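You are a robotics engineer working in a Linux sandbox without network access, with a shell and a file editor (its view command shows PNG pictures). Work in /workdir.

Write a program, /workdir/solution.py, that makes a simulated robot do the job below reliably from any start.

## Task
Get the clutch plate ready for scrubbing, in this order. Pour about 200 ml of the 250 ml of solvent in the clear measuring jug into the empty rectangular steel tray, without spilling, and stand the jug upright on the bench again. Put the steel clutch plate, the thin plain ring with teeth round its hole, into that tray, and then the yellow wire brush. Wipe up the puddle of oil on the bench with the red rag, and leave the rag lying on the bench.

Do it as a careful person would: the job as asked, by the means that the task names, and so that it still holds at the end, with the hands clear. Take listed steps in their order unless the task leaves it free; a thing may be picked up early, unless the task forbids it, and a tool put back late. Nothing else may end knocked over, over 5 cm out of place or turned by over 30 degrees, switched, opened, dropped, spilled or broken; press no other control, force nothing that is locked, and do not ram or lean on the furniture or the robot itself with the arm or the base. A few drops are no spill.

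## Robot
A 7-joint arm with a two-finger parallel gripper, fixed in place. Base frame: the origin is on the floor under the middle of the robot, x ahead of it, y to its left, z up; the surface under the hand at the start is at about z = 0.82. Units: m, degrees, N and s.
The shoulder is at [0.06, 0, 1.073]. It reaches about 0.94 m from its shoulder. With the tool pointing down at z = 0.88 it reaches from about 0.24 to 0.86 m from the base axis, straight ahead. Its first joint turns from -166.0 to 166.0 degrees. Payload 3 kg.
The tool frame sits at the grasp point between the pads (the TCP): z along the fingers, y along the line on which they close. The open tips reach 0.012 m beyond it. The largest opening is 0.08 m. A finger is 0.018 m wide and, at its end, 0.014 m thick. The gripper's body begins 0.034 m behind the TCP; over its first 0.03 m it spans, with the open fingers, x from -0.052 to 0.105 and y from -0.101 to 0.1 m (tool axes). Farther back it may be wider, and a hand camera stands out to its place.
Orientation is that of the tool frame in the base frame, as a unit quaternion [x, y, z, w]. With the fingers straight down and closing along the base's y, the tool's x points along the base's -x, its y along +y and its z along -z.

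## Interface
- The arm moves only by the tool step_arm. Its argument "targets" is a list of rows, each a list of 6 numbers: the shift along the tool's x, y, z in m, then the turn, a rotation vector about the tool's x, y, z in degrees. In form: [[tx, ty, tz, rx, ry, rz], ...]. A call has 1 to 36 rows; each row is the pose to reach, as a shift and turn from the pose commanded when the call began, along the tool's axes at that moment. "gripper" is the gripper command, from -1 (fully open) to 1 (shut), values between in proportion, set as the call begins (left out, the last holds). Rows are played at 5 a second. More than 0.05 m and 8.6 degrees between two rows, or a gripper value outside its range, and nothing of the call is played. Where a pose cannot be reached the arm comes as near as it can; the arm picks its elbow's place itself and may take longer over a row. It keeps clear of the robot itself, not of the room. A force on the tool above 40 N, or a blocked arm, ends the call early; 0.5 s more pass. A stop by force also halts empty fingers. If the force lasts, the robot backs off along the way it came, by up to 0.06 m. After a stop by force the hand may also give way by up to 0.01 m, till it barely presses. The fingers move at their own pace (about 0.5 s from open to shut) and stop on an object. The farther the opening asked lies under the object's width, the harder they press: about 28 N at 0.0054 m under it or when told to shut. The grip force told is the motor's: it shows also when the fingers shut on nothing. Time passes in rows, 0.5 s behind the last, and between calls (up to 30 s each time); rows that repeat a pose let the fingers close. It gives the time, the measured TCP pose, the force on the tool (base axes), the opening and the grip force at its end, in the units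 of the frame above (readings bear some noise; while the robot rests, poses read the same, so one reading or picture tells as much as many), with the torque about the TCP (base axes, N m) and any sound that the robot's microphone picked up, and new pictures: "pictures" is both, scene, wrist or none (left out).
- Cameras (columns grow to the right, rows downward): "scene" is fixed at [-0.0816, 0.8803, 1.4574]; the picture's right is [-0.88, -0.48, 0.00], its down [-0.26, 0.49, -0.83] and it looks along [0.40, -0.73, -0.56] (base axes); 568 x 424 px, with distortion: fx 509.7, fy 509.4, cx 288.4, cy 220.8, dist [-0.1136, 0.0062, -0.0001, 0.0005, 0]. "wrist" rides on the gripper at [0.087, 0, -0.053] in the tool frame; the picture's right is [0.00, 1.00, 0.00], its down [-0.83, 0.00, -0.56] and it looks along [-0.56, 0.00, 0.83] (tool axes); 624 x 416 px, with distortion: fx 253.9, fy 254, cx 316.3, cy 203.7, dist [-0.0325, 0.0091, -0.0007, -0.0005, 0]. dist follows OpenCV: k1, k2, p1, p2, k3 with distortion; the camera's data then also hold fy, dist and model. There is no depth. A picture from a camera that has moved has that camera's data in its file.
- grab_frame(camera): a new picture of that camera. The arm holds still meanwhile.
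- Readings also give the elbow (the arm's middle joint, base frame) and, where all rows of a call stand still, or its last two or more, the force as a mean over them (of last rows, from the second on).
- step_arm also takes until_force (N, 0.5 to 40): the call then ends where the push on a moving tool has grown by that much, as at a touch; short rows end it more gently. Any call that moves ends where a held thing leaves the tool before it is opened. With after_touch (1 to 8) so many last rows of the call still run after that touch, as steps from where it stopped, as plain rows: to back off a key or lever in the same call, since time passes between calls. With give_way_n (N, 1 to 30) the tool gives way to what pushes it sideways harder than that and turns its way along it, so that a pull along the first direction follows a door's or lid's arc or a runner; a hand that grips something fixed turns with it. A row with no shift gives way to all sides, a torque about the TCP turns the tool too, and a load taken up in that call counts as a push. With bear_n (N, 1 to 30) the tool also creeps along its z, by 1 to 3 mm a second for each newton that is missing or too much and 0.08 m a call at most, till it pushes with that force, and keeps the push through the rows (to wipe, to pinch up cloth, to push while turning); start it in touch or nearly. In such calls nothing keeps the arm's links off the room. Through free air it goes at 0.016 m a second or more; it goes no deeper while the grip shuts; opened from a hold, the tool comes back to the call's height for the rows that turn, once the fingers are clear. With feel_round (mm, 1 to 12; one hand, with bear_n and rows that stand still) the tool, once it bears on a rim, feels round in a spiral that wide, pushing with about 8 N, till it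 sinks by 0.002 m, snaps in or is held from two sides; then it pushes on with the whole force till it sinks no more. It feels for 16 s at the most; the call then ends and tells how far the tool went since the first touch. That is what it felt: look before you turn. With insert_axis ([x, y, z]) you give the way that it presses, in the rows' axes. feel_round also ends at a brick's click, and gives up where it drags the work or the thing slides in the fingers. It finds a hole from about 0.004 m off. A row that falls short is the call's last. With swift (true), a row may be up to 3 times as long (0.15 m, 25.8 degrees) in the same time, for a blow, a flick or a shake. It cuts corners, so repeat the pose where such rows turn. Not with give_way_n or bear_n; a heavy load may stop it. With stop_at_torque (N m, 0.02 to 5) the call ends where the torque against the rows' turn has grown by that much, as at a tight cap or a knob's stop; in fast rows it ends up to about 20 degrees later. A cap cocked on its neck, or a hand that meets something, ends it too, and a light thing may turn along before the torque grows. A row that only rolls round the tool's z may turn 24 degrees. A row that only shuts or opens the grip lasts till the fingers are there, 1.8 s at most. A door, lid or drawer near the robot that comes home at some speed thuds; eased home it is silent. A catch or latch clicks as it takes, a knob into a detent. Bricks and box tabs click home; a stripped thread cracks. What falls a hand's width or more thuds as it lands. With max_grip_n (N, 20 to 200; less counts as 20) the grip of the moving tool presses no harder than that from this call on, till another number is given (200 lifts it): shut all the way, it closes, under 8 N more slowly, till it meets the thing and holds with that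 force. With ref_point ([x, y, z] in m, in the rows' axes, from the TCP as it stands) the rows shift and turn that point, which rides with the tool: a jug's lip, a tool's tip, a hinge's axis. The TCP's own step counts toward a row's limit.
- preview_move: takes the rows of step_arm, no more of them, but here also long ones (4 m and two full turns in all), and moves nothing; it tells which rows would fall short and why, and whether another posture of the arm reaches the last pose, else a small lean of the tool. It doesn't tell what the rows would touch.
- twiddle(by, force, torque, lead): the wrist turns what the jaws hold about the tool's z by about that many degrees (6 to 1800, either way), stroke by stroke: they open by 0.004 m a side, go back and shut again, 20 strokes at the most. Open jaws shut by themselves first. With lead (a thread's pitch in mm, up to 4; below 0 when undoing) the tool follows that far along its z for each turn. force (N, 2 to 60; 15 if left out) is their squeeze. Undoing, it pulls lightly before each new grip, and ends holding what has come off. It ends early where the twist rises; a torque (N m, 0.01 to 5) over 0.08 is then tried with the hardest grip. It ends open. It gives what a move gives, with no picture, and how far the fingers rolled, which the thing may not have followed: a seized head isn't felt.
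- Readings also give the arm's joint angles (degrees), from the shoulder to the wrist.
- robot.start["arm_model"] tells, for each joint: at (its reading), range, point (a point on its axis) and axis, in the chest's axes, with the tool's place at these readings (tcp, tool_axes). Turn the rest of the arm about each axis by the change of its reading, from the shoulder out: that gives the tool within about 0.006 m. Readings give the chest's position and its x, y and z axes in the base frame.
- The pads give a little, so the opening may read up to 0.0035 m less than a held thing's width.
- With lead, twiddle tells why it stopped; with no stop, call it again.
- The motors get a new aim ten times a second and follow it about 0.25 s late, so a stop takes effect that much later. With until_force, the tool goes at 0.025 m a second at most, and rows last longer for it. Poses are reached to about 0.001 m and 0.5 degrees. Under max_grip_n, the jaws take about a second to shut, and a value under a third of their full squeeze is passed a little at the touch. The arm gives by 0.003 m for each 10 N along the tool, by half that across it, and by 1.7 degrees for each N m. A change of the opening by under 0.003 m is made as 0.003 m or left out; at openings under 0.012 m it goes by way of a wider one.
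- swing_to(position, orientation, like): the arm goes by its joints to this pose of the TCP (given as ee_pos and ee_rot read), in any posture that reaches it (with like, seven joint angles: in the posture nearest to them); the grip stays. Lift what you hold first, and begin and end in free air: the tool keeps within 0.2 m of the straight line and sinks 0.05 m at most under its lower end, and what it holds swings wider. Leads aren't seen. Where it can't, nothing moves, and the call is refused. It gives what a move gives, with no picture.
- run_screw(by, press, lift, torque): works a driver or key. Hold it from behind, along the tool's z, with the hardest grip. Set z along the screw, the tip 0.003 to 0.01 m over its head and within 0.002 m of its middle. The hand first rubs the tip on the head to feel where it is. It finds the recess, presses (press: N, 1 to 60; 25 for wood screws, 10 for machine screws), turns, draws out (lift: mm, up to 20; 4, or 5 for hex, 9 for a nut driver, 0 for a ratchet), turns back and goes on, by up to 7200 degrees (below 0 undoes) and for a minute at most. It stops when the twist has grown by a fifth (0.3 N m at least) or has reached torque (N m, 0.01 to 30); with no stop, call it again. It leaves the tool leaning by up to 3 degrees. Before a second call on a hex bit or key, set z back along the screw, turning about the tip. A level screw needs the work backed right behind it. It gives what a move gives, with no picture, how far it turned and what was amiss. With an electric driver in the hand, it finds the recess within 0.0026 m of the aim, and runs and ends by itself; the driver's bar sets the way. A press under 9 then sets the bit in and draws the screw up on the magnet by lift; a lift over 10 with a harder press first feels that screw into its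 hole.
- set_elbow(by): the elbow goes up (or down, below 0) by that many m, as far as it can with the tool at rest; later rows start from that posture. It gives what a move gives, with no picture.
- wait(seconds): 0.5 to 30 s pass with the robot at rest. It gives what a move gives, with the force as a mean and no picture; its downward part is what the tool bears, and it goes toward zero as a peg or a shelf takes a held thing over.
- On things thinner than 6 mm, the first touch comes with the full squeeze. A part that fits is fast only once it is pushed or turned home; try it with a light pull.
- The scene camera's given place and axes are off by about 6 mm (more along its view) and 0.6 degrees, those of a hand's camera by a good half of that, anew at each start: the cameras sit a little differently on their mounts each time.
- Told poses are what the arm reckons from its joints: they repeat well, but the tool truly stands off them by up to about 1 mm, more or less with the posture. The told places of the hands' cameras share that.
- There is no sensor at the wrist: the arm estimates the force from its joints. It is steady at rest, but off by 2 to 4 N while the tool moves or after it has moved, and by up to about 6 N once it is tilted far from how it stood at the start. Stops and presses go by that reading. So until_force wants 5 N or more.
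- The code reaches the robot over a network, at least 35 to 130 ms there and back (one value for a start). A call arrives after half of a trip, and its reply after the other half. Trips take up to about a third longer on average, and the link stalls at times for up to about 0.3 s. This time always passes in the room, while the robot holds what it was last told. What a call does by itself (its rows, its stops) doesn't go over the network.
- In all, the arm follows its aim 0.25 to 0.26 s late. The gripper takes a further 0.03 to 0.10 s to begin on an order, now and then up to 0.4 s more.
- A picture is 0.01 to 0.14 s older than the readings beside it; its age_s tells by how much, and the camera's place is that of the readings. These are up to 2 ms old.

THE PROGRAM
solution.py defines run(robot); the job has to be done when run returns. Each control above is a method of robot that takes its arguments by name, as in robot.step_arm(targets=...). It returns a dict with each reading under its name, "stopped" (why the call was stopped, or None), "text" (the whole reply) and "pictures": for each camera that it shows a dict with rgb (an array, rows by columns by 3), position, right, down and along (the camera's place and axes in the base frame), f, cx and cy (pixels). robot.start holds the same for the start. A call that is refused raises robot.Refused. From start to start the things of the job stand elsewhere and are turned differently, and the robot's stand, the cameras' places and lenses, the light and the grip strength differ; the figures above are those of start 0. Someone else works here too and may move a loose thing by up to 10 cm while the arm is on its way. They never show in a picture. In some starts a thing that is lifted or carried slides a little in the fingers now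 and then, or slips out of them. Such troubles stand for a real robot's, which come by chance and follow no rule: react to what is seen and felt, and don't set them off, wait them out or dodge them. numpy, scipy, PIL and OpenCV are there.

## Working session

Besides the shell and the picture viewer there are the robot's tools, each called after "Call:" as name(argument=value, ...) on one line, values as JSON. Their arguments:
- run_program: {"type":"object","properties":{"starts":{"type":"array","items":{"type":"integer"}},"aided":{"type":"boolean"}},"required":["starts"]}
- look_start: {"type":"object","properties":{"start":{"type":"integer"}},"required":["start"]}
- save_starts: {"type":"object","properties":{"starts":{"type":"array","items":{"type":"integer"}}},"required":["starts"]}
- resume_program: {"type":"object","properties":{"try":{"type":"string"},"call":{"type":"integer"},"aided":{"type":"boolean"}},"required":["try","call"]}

Start 0 reads:
time_s: 0.0
ee_pos: [0.3598, 0.2345, 1.1613]
ee_rot: [0.0, 1.0, 0.0, -0.001]
contact_force: [0.0, 0.0, 0.0]
moment: [0.0, 0.0, 0.0]
width: 0.08
grasp_force: 0.1
joint angles: [35.8, -32.4, 1.8, 136.8, 1.0, 75.7, 37.1]
elbow: [-0.0221, -0.0558, 1.384]
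chest position: [0.0, 0.0001, 1.073]
chest axes: [[1.0, -0.0002, 0.0], [0.0002, 1.0, 0.0], [0.0, 0.0, 1.0]]
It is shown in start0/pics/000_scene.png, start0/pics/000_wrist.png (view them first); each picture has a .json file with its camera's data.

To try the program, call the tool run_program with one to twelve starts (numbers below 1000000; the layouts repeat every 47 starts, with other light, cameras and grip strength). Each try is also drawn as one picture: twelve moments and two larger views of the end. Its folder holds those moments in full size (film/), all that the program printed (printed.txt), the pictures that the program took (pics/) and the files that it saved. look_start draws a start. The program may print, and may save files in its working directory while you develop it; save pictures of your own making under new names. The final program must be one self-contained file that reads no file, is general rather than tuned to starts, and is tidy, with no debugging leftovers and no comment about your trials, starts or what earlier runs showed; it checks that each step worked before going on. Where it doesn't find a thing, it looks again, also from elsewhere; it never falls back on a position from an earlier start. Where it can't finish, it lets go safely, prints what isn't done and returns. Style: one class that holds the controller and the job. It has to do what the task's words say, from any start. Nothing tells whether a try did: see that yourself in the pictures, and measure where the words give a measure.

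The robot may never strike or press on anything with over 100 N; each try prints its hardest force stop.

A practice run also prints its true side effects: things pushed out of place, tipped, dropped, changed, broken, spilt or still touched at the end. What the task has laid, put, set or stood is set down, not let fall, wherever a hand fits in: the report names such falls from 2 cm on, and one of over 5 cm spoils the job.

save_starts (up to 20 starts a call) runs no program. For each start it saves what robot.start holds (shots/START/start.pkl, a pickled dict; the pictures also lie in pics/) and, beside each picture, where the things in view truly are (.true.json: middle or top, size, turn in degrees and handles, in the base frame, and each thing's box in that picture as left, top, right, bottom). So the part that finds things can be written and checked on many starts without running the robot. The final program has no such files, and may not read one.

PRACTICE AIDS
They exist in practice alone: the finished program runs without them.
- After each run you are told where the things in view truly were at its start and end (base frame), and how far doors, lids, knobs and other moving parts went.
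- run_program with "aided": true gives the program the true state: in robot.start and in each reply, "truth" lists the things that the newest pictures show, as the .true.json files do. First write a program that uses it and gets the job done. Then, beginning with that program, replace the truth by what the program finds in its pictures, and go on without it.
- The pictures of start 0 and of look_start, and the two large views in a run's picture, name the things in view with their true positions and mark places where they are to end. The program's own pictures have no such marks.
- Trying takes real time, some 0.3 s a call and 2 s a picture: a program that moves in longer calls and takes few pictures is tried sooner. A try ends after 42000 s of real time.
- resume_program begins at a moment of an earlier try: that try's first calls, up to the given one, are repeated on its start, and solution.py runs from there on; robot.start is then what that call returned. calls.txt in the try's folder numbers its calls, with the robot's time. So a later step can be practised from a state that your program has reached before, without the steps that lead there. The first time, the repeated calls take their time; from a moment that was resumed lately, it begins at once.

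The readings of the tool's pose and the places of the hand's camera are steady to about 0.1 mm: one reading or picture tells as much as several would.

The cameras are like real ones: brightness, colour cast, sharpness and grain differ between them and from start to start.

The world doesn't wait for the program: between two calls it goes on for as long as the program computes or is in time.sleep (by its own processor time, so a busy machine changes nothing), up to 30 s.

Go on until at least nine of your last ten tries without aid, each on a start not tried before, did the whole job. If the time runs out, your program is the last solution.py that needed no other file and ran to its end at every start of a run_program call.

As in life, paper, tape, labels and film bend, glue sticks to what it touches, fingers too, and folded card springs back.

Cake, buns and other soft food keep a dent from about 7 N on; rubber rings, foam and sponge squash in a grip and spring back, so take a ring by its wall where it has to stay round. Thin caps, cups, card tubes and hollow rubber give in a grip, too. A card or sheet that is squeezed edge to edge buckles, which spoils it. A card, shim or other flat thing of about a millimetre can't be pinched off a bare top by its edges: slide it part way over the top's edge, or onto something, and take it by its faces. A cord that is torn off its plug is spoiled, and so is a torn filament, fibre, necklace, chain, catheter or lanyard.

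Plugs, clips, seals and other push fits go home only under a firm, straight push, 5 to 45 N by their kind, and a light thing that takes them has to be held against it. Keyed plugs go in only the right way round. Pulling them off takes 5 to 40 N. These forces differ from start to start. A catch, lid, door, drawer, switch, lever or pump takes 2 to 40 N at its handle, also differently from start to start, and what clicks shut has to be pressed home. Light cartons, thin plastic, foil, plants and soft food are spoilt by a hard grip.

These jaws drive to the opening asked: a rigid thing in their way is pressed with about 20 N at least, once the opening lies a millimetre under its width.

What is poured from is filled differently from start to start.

```bash
cd /workdir; ls -laR . | head -50; cat start0/pics/*.json; nproc; free -g; python3 -V; python3 -c "import cv2, scipy, numpy; print(cv2.__version__, scipy.__version__, numpy.__version__)"; pip list 2>/dev/null
```

```text
.:
total 16
drwxr-xr-x  4 agent agent 4096 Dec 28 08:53 .
drwxr-xr-x 22 root  root  4096 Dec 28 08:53 ..
drwxr-xr-x  2 agent agent 4096 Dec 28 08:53 pics
drwxr-xr-x  3 agent agent 4096 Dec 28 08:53 start0

./pics:
total 8
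drwxr-xr-x 2 agent agent 4096 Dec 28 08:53 .
drwxr-xr-x 4 agent agent 4096 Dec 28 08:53 ..

./start0:
total 12
drwxr-xr-x 3 agent agent 4096 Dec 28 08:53 .
drwxr-xr-x 4 agent agent 4096 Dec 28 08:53 ..
drwxr-xr-x 2 agent agent 4096 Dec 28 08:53 pics

./start0/pics:
total 748
drwxr-xr-x 2 agent agent   4096 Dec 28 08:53 .
drwxr-xr-x 3 agent agent   4096 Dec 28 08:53 ..
-rw-r--r-- 1 agent agent    278 Jan  1  1970 000_scene.json
-rw-r--r-- 1 agent agent 341992 Jan  1  1970 000_scene.png
-rw-r--r-- 1 agent agent    274 Jan  1  1970 000_wrist.json
-rw-r--r-- 1 agent agent 402648 Jan  1  1970 000_wrist.png
{"position": [-0.0816, 0.8803, 1.4574], "right": [-0.8789, -0.477, 0.0], "down": [-0.2648, 0.4878, -0.8318], "along": [0.3968, -0.7311, -0.5551], "f": 509.7, "cx": 288.4, "cy": 220.8, "fy": 509.4, "dist": [-0.1136, 0.0062, -0.0001, 0.0005, 0], "model": "radial", "age_s": 0.066}{"position": [0.2727, 0.2351, 1.2162], "right": [0.0001, 1.0, 0.001], "down": [0.8279, -0.0007, 0.5609], "along": [0.5609, 0.0008, -0.8279], "f": 253.9, "cx": 316.3, "cy": 203.7, "fy": 254.0, "dist": [-0.0325, 0.0091, -0.0007, -0.0005, 0], "model": "radial", "age_s": 0.087}2
               total        used        free      shared  buff/cache   available
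Mem:               3           0           3           0           0           3
Swap:              0           0           0
Python 3.13.15
4.12.0 1.16.1 2.3.5
```

View /workdir/start0/pics/000_scene.png

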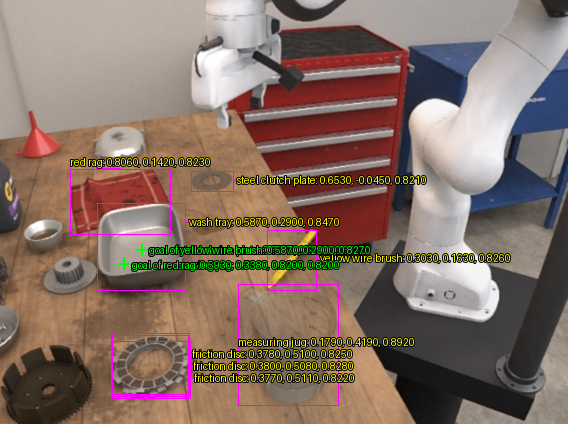

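View /workdir/start0/pics/000_wrist.png

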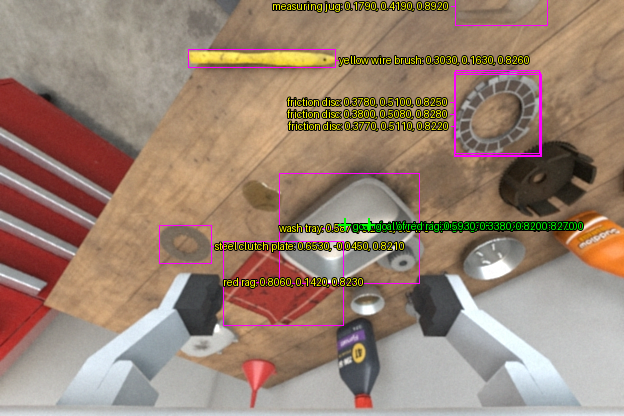

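Call:
save_starts(starts=[0,1,2,3,4,5,6,7,8,9,10,11,12,13,14,15,16,17,18,19])

```text
shots/0: start.pkl, pics/000_scene.true.json, pics/000_wrist.true.json
shots/1: start.pkl, pics/000_scene.true.json, pics/000_wrist.true.json
shots/2: start.pkl, pics/000_scene.true.json, pics/000_wrist.true.json
shots/3: start.pkl, pics/000_scene.true.json, pics/000_wrist.true.json
shots/4: start.pkl, pics/000_scene.true.json, pics/000_wrist.true.json
shots/5: start.pkl, pics/000_scene.true.json, pics/000_wrist.true.json
shots/6: start.pkl, pics/000_scene.true.json, pics/000_wrist.true.json
shots/7: start.pkl, pics/000_scene.true.json, pics/000_wrist.true.json
shots/8: start.pkl, pics/000_scene.true.json, pics/000_wrist.true.json
shots/9: start.pkl, pics/000_scene.true.json, pics/000_wrist.true.json
shots/10: start.pkl, pics/000_scene.true.json, pics/000_wrist.true.json
shots/11: start.pkl, pics/000_scene.true.json, pics/000_wrist.true.json
shots/12: start.pkl, pics/000_scene.true.json, pics/000_wrist.true.json
shots/13: start.pkl, pics/000_scene.true.json, pics/000_wrist.true.json
shots/14: start.pkl, pics/000_scene.true.json, pics/000_wrist.true.json
shots/15: start.pkl, pics/000_scene.true.json, pics/000_wrist.true.json
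shots/16: start.pkl, pics/000_scene.true.json, pics/000_wrist.true.json
shots/17: start.pkl, pics/000_scene.true.json, pics/000_wrist.true.json
shots/18: start.pkl, pics/000_scene.true.json, pics/000_wrist.true.json
shots/19: start.pkl, pics/000_scene.true.json, pics/000_wrist.true.json
```

Call:
look_start(start=1)

```text
time_s: 0.0
ee_pos: [0.5421, 0.0364, 1.2093]
ee_rot: [0.0, 1.0, 0.0, 0.0]
contact_force: [0.0, 0.0, 0.0]
moment: [0.0, 0.0, 0.0]
width: 0.08
grasp_force: 0.1
joint angles: [3.5, -14.1, 0.7, 113.8, 0.2, 80.3, 4.1]
elbow: [0.0631, 0.0012, 1.3999]
chest position: [-0.0, 0.0, 1.0729]
chest axes: [[1.0, 0.0, 0.0], [0.0, 1.0, 0.0], [0.0, 0.0, 1.0]]
pictures: runs/002_start1/pics/000_scene.png, runs/002_start1/pics/000_wrist.png
```

Call:
save_starts(starts=[20,21,22,23,24,25,26,27,28,29,30,31,32,33,34,35,36,37,38,39])

```text
shots/20: start.pkl, pics/000_scene.true.json, pics/000_wrist.true.json
shots/21: start.pkl, pics/000_scene.true.json, pics/000_wrist.true.json
shots/22: start.pkl, pics/000_scene.true.json, pics/000_wrist.true.json
shots/23: start.pkl, pics/000_scene.true.json, pics/000_wrist.true.json
shots/24: start.pkl, pics/000_scene.true.json, pics/000_wrist.true.json
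shots/25: start.pkl, pics/000_scene.true.json, pics/000_wrist.true.json
shots/26: start.pkl, pics/000_scene.true.json, pics/000_wrist.true.json
shots/27: start.pkl, pics/000_scene.true.json, pics/000_wrist.true.json
shots/28: start.pkl, pics/000_scene.true.json, pics/000_wrist.true.json
shots/29: start.pkl, pics/000_scene.true.json, pics/000_wrist.true.json
shots/30: start.pkl, pics/000_scene.true.json, pics/000_wrist.true.json
shots/31: start.pkl, pics/000_scene.true.json, pics/000_wrist.true.json
shots/32: start.pkl, pics/000_scene.true.json, pics/000_wrist.true.json
shots/33: start.pkl, pics/000_scene.true.json, pics/000_wrist.true.json
shots/34: start.pkl, pics/000_scene.true.json, pics/000_wrist.true.json
shots/35: start.pkl, pics/000_scene.true.json, pics/000_wrist.true.json
shots/36: start.pkl, pics/000_scene.true.json, pics/000_wrist.true.json
shots/37: start.pkl, pics/000_scene.true.json, pics/000_wrist.true.json
shots/38: start.pkl, pics/000_scene.true.json, pics/000_wrist.true.json
shots/39: start.pkl, pics/000_scene.true.json, pics/000_wrist.true.json
```

Call:
save_starts(starts=[40,41,42,43,44,45,46,47,48,49,50,51,52,53,54,55,56,57,58,59])

```text
shots/40: start.pkl, pics/000_scene.true.json, pics/000_wrist.true.json
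shots/41: start.pkl, pics/000_scene.true.json, pics/000_wrist.true.json
shots/42: start.pkl, pics/000_scene.true.json, pics/000_wrist.true.json
shots/43: start.pkl, pics/000_scene.true.json, pics/000_wrist.true.json
shots/44: start.pkl, pics/000_scene.true.json, pics/000_wrist.true.json
shots/45: start.pkl, pics/000_scene.true.json, pics/000_wrist.true.json
shots/46: start.pkl, pics/000_scene.true.json, pics/000_wrist.true.json
shots/47: start.pkl, pics/000_scene.true.json, pics/000_wrist.true.json
shots/48: start.pkl, pics/000_scene.true.json, pics/000_wrist.true.json
shots/49: start.pkl, pics/000_scene.true.json, pics/000_wrist.true.json
shots/50: start.pkl, pics/000_scene.true.json, pics/000_wrist.true.json
shots/51: start.pkl, pics/000_scene.true.json, pics/000_wrist.true.json
shots/52: start.pkl, pics/000_scene.true.json, pics/000_wrist.true.json
shots/53: start.pkl, pics/000_scene.true.json, pics/000_wrist.true.json
shots/54: start.pkl, pics/000_scene.true.json, pics/000_wrist.true.json
shots/55: start.pkl, pics/000_scene.true.json, pics/000_wrist.true.json
shots/56: start.pkl, pics/000_scene.true.json, pics/000_wrist.true.json
shots/57: start.pkl, pics/000_scene.true.json, pics/000_wrist.true.json
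shots/58: start.pkl, pics/000_scene.true.json, pics/000_wrist.true.json
shots/59: start.pkl, pics/000_scene.true.json, pics/000_wrist.true.json
```

```bash
cd /workdir; ls shots/0 shots/0/pics; cat shots/0/pics/*.true.json; python3 -c "
import pickle
d=pickle.load(open('shots/0/start.pkl','rb'))
for k,v in d.items():
    if k=='pictures':
        for c,p in v.items(): print(c,{a:(b if a!='rgb' else b.shape) for a,b in p.items()})
    else: print(k,v)
"
```

```text
shots/0:
pics
start.pkl

shots/0/pics:
000_scene.json
000_scene.png
000_scene.true.json
000_wrist.json
000_wrist.png
000_wrist.true.json
{"time_s": 0.0, "things": [{"name": "measuring jug", "centre": [0.179, 0.419, 0.892], "size": [0.173, 0.12, 0.145], "yaw": -11.0, "tilt": 0, "foot_top_z": [0.82, 0.965], "handles": [[0.258, 0.404, 0.9]], "box": [238, 284, 338, 405]}, {"name": "wash tray", "centre": [0.587, 0.29, 0.847], "size": [0.238, 0.168, 0.055], "yaw": 135.0, "tilt": 0, "foot_top_z": [0.82, 0.875], "box": [97, 203, 185, 290]}, {"name": "workbench top", "top": [0.593, 0.338, 0.82], "size": [1.588, 0.768], "yaw": -45.0}, {"name": "steel clutch plate", "centre": [0.653, -0.045, 0.821], "size": [0.108, 0.108, 0.002], "yaw": -7.0, "tilt": 0, "foot_top_z": [0.82, 0.822], "box": [191, 171, 233, 191]}, {"name": "yellow wire brush", "centre": [0.303, 0.163, 0.826], "size": [0.19, 0.016, 0.022], "yaw": -91.0, "tilt": 5, "foot_top_z": [0.806, 0.846], "box": [267, 230, 316, 290]}, {"name": "red rag", "centre": [0.806, 0.142, 0.823], "corners": [[0.778, 0.302, 0.821], [0.642, 0.122, 0.821], [0.833, -0.022, 0.821], [0.963, 0.157, 0.821]], "top_z": 0.839, "own_corners": [[0.833, -0.022, 0.821], [0.963, 0.157, 0.821], [0.778, 0.302, 0.821], [0.642, 0.122, 0.821]], "lies_open": 0.99, "box": [70, 169, 170, 234]}, {"name":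 "friction disc", "centre": [0.38, 0.508, 0.828], "size": [0.122, 0.122, 0.003], "yaw": 71.0, "tilt": 0, "foot_top_z": [0.826, 0.83], "box": [112, 333, 189, 394]}, {"name": "friction disc", "centre": [0.378, 0.51, 0.825], "size": [0.122, 0.122, 0.003], "yaw": 58.0, "tilt": 0, "foot_top_z": [0.823, 0.826], "box": [111, 335, 188, 396]}, {"name": "friction disc", "centre": [0.377, 0.511, 0.822], "size": [0.122, 0.122, 0.003], "yaw": 45.0, "tilt": 0, "foot_top_z": [0.82, 0.823], "box": [111, 341, 190, 398]}]}{"time_s": 0.0, "things": [{"name": "measuring jug", "centre": [0.179, 0.419, 0.892], "size": [0.173, 0.12, 0.145], "yaw": -11.0, "tilt": 0, "foot_top_z": [0.82, 0.965], "handles": [[0.258, 0.404, 0.9]], "box": [455, -11, 547, 25]}, {"name": "wash tray", "centre": [0.587, 0.29, 0.847], "size": [0.238, 0.168, 0.055], "yaw": 135.0, "tilt": 0, "foot_top_z": [0.82, 0.875], "box": [279, 173, 419, 283]}, {"name": "workbench top", "top": [0.593, 0.338, 0.82], "size": [1.588, 0.768], "yaw": -45.0}, {"name": "steel clutch plate", "centre": [0.653, -0.045, 0.821], "size": [0.108, 0.108, 0.002], "yaw": -7.0, "tilt": 0, "foot_top_z": [0.82, 0.822], "box": [159, 225, 211, 263]}, {"name": "yellow wire brush", "centre": [0.303, 0.163, 0.826], "size": [0.19, 0.016, 0.022], "yaw": -91.0, "tilt": 5, "foot_top_z": [0.806, 0.846], "box": [188, 49, 335, 67]}, {"name": "red rag", "centre": [0.806, 0.142, 0.823], "corners": [[0.778, 0.302, 0.821], [0.642, 0.122, 0.821], [0.833, -0.022, 0.821], [0.963, 0.157, 0.821]], "top_z": 0.839, "own_corners": [[0.833, -0.022, 0.821], [0.963, 0.157, 0.821], [0.778, 0.302, 0.821], [0.642, 0.122, 0.821]], "lies_open": 0.99, "box": [223, 241, 343, 325]}, {"name": "friction disc", "centre": [0.38, 0.508, 0.828], "size": [0.122, 0.122, 0.003], "yaw": 71.0, "tilt":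 0, "foot_top_z": [0.826, 0.83], "box": [454, 74, 541, 156]}, {"name": "friction disc", "centre": [0.378, 0.51, 0.825], "size": [0.122, 0.122, 0.003], "yaw": 58.0, "tilt": 0, "foot_top_z": [0.823, 0.826], "box": [454, 72, 540, 155]}, {"name": "friction disc", "centre": [0.377, 0.511, 0.822], "size": [0.122, 0.122, 0.003], "yaw": 45.0, "tilt": 0, "foot_top_z": [0.82, 0.823], "box": [455, 70, 539, 153]}]}stopped None
text time_s: 0.0
ee_pos: [0.3598, 0.2345, 1.1613]
ee_rot: [0.0, 1.0, 0.0, -0.001]
contact_force: [0.0, 0.0, 0.0]
moment: [0.0, 0.0, 0.0]
width: 0.08
grasp_force: 0.1
joint angles: [35.8, -32.4, 1.8, 136.8, 1.0, 75.7, 37.1]
elbow: [-0.0221, -0.0558, 1.384]
chest position: [0.0, 0.0001, 1.073]
chest axes: [[1.0, -0.0002, 0.0], [0.0002, 1.0, 0.0], [0.0, 0.0, 1.0]]
time_s 0.0
ee_pos [0.3598, 0.2345, 1.1613]
ee_rot [0.0, 1.0, 0.0, -0.001]
contact_force [0.0, 0.0, 0.0]
moment [0.0, 0.0, 0.0]
width 0.08
grasp_force 0.1
joint angles [35.8, -32.4, 1.8, 136.8, 1.0, 75.7, 37.1]
elbow [-0.0221, -0.0558, 1.384]
chest position [0.0, 0.0001, 1.073]
chest axes [[1.0, -0.0002, 0.0], [0.0002, 1.0, 0.0], [0.0, 0.0, 1.0]]
scene {'position': array([-0.0816,  0.8803,  1.4574]), 'right': array([-0.8789, -0.477 ,  0.    ]), 'down': array([-0.2648,  0.4878, -0.8318]), 'along': array([ 0.3968, -0.7311, -0.5551]), 'f': 509.7, 'cx': 288.4, 'cy': 220.8, 'fy': 509.4, 'dist': array([-1.136e-01,  6.200e-03, -1.000e-04,  5.000e-04,  0.000e+00]), 'model': 'radial', 'age_s': 0.066, 'rgb': (424, 568, 3)}
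wrist {'position': array([0.2727, 0.2351, 1.2162]), 'right': array([1.e-04, 1.e+00, 1.e-03]), 'down': array([ 8.279e-01, -7.000e-04,  5.609e-01]), 'along': array([ 5.609e-01,  8.000e-04, -8.279e-01]), 'f': 253.9, 'cx': 316.3, 'cy': 203.7, 'fy': 254.0, 'dist': array([-0.0325,  0.0091, -0.0007, -0.0005,  0.    ]), 'model': 'radial', 'age_s': 0.087, 'rgb': (416, 624, 3)}
arm_model {'at': [35.77, -32.38, 1.82, 136.75, 1.02, 75.69, 37.09], 'range': [[-164.0, 164.0], [-99.0, 99.0], [-164.0, 164.0], [6.0, 174.0], [-164.0, 164.0], [-33.0, 179.0], [-209.0, 119.0]], 'point': [[0.06, 0.0, 0.0], [0.06, 0.0, 0.0], [-0.0773, -0.0989, 0.2669], [-0.0223, -0.0561, 0.311], [0.29, 0.1816, 0.2956], [0.29, 0.1816, 0.2956], [0.3601, 0.2345, 0.1885]], 'axis': [[0.0, 0.0, 1.0], [-0.5846, 0.8113, 0.0], [-0.4345, -0.3131, 0.8445], [-0.606, 0.7953, -0.017], [0.773, 0.5838, -0.2483], [-0.6026, 0.7981, 0.0003], [-0.001, -0.0005, -1.0]], 'slides': [False, False, False, False, False, False, False], 'tcp': [0.36, 0.2345, 0.0885], 'tool_axes': [[-1.0, 0.0005, 0.001], [0.0005, 1.0, -0.0005], [-0.001, -0.0005, -1.0]]}
```

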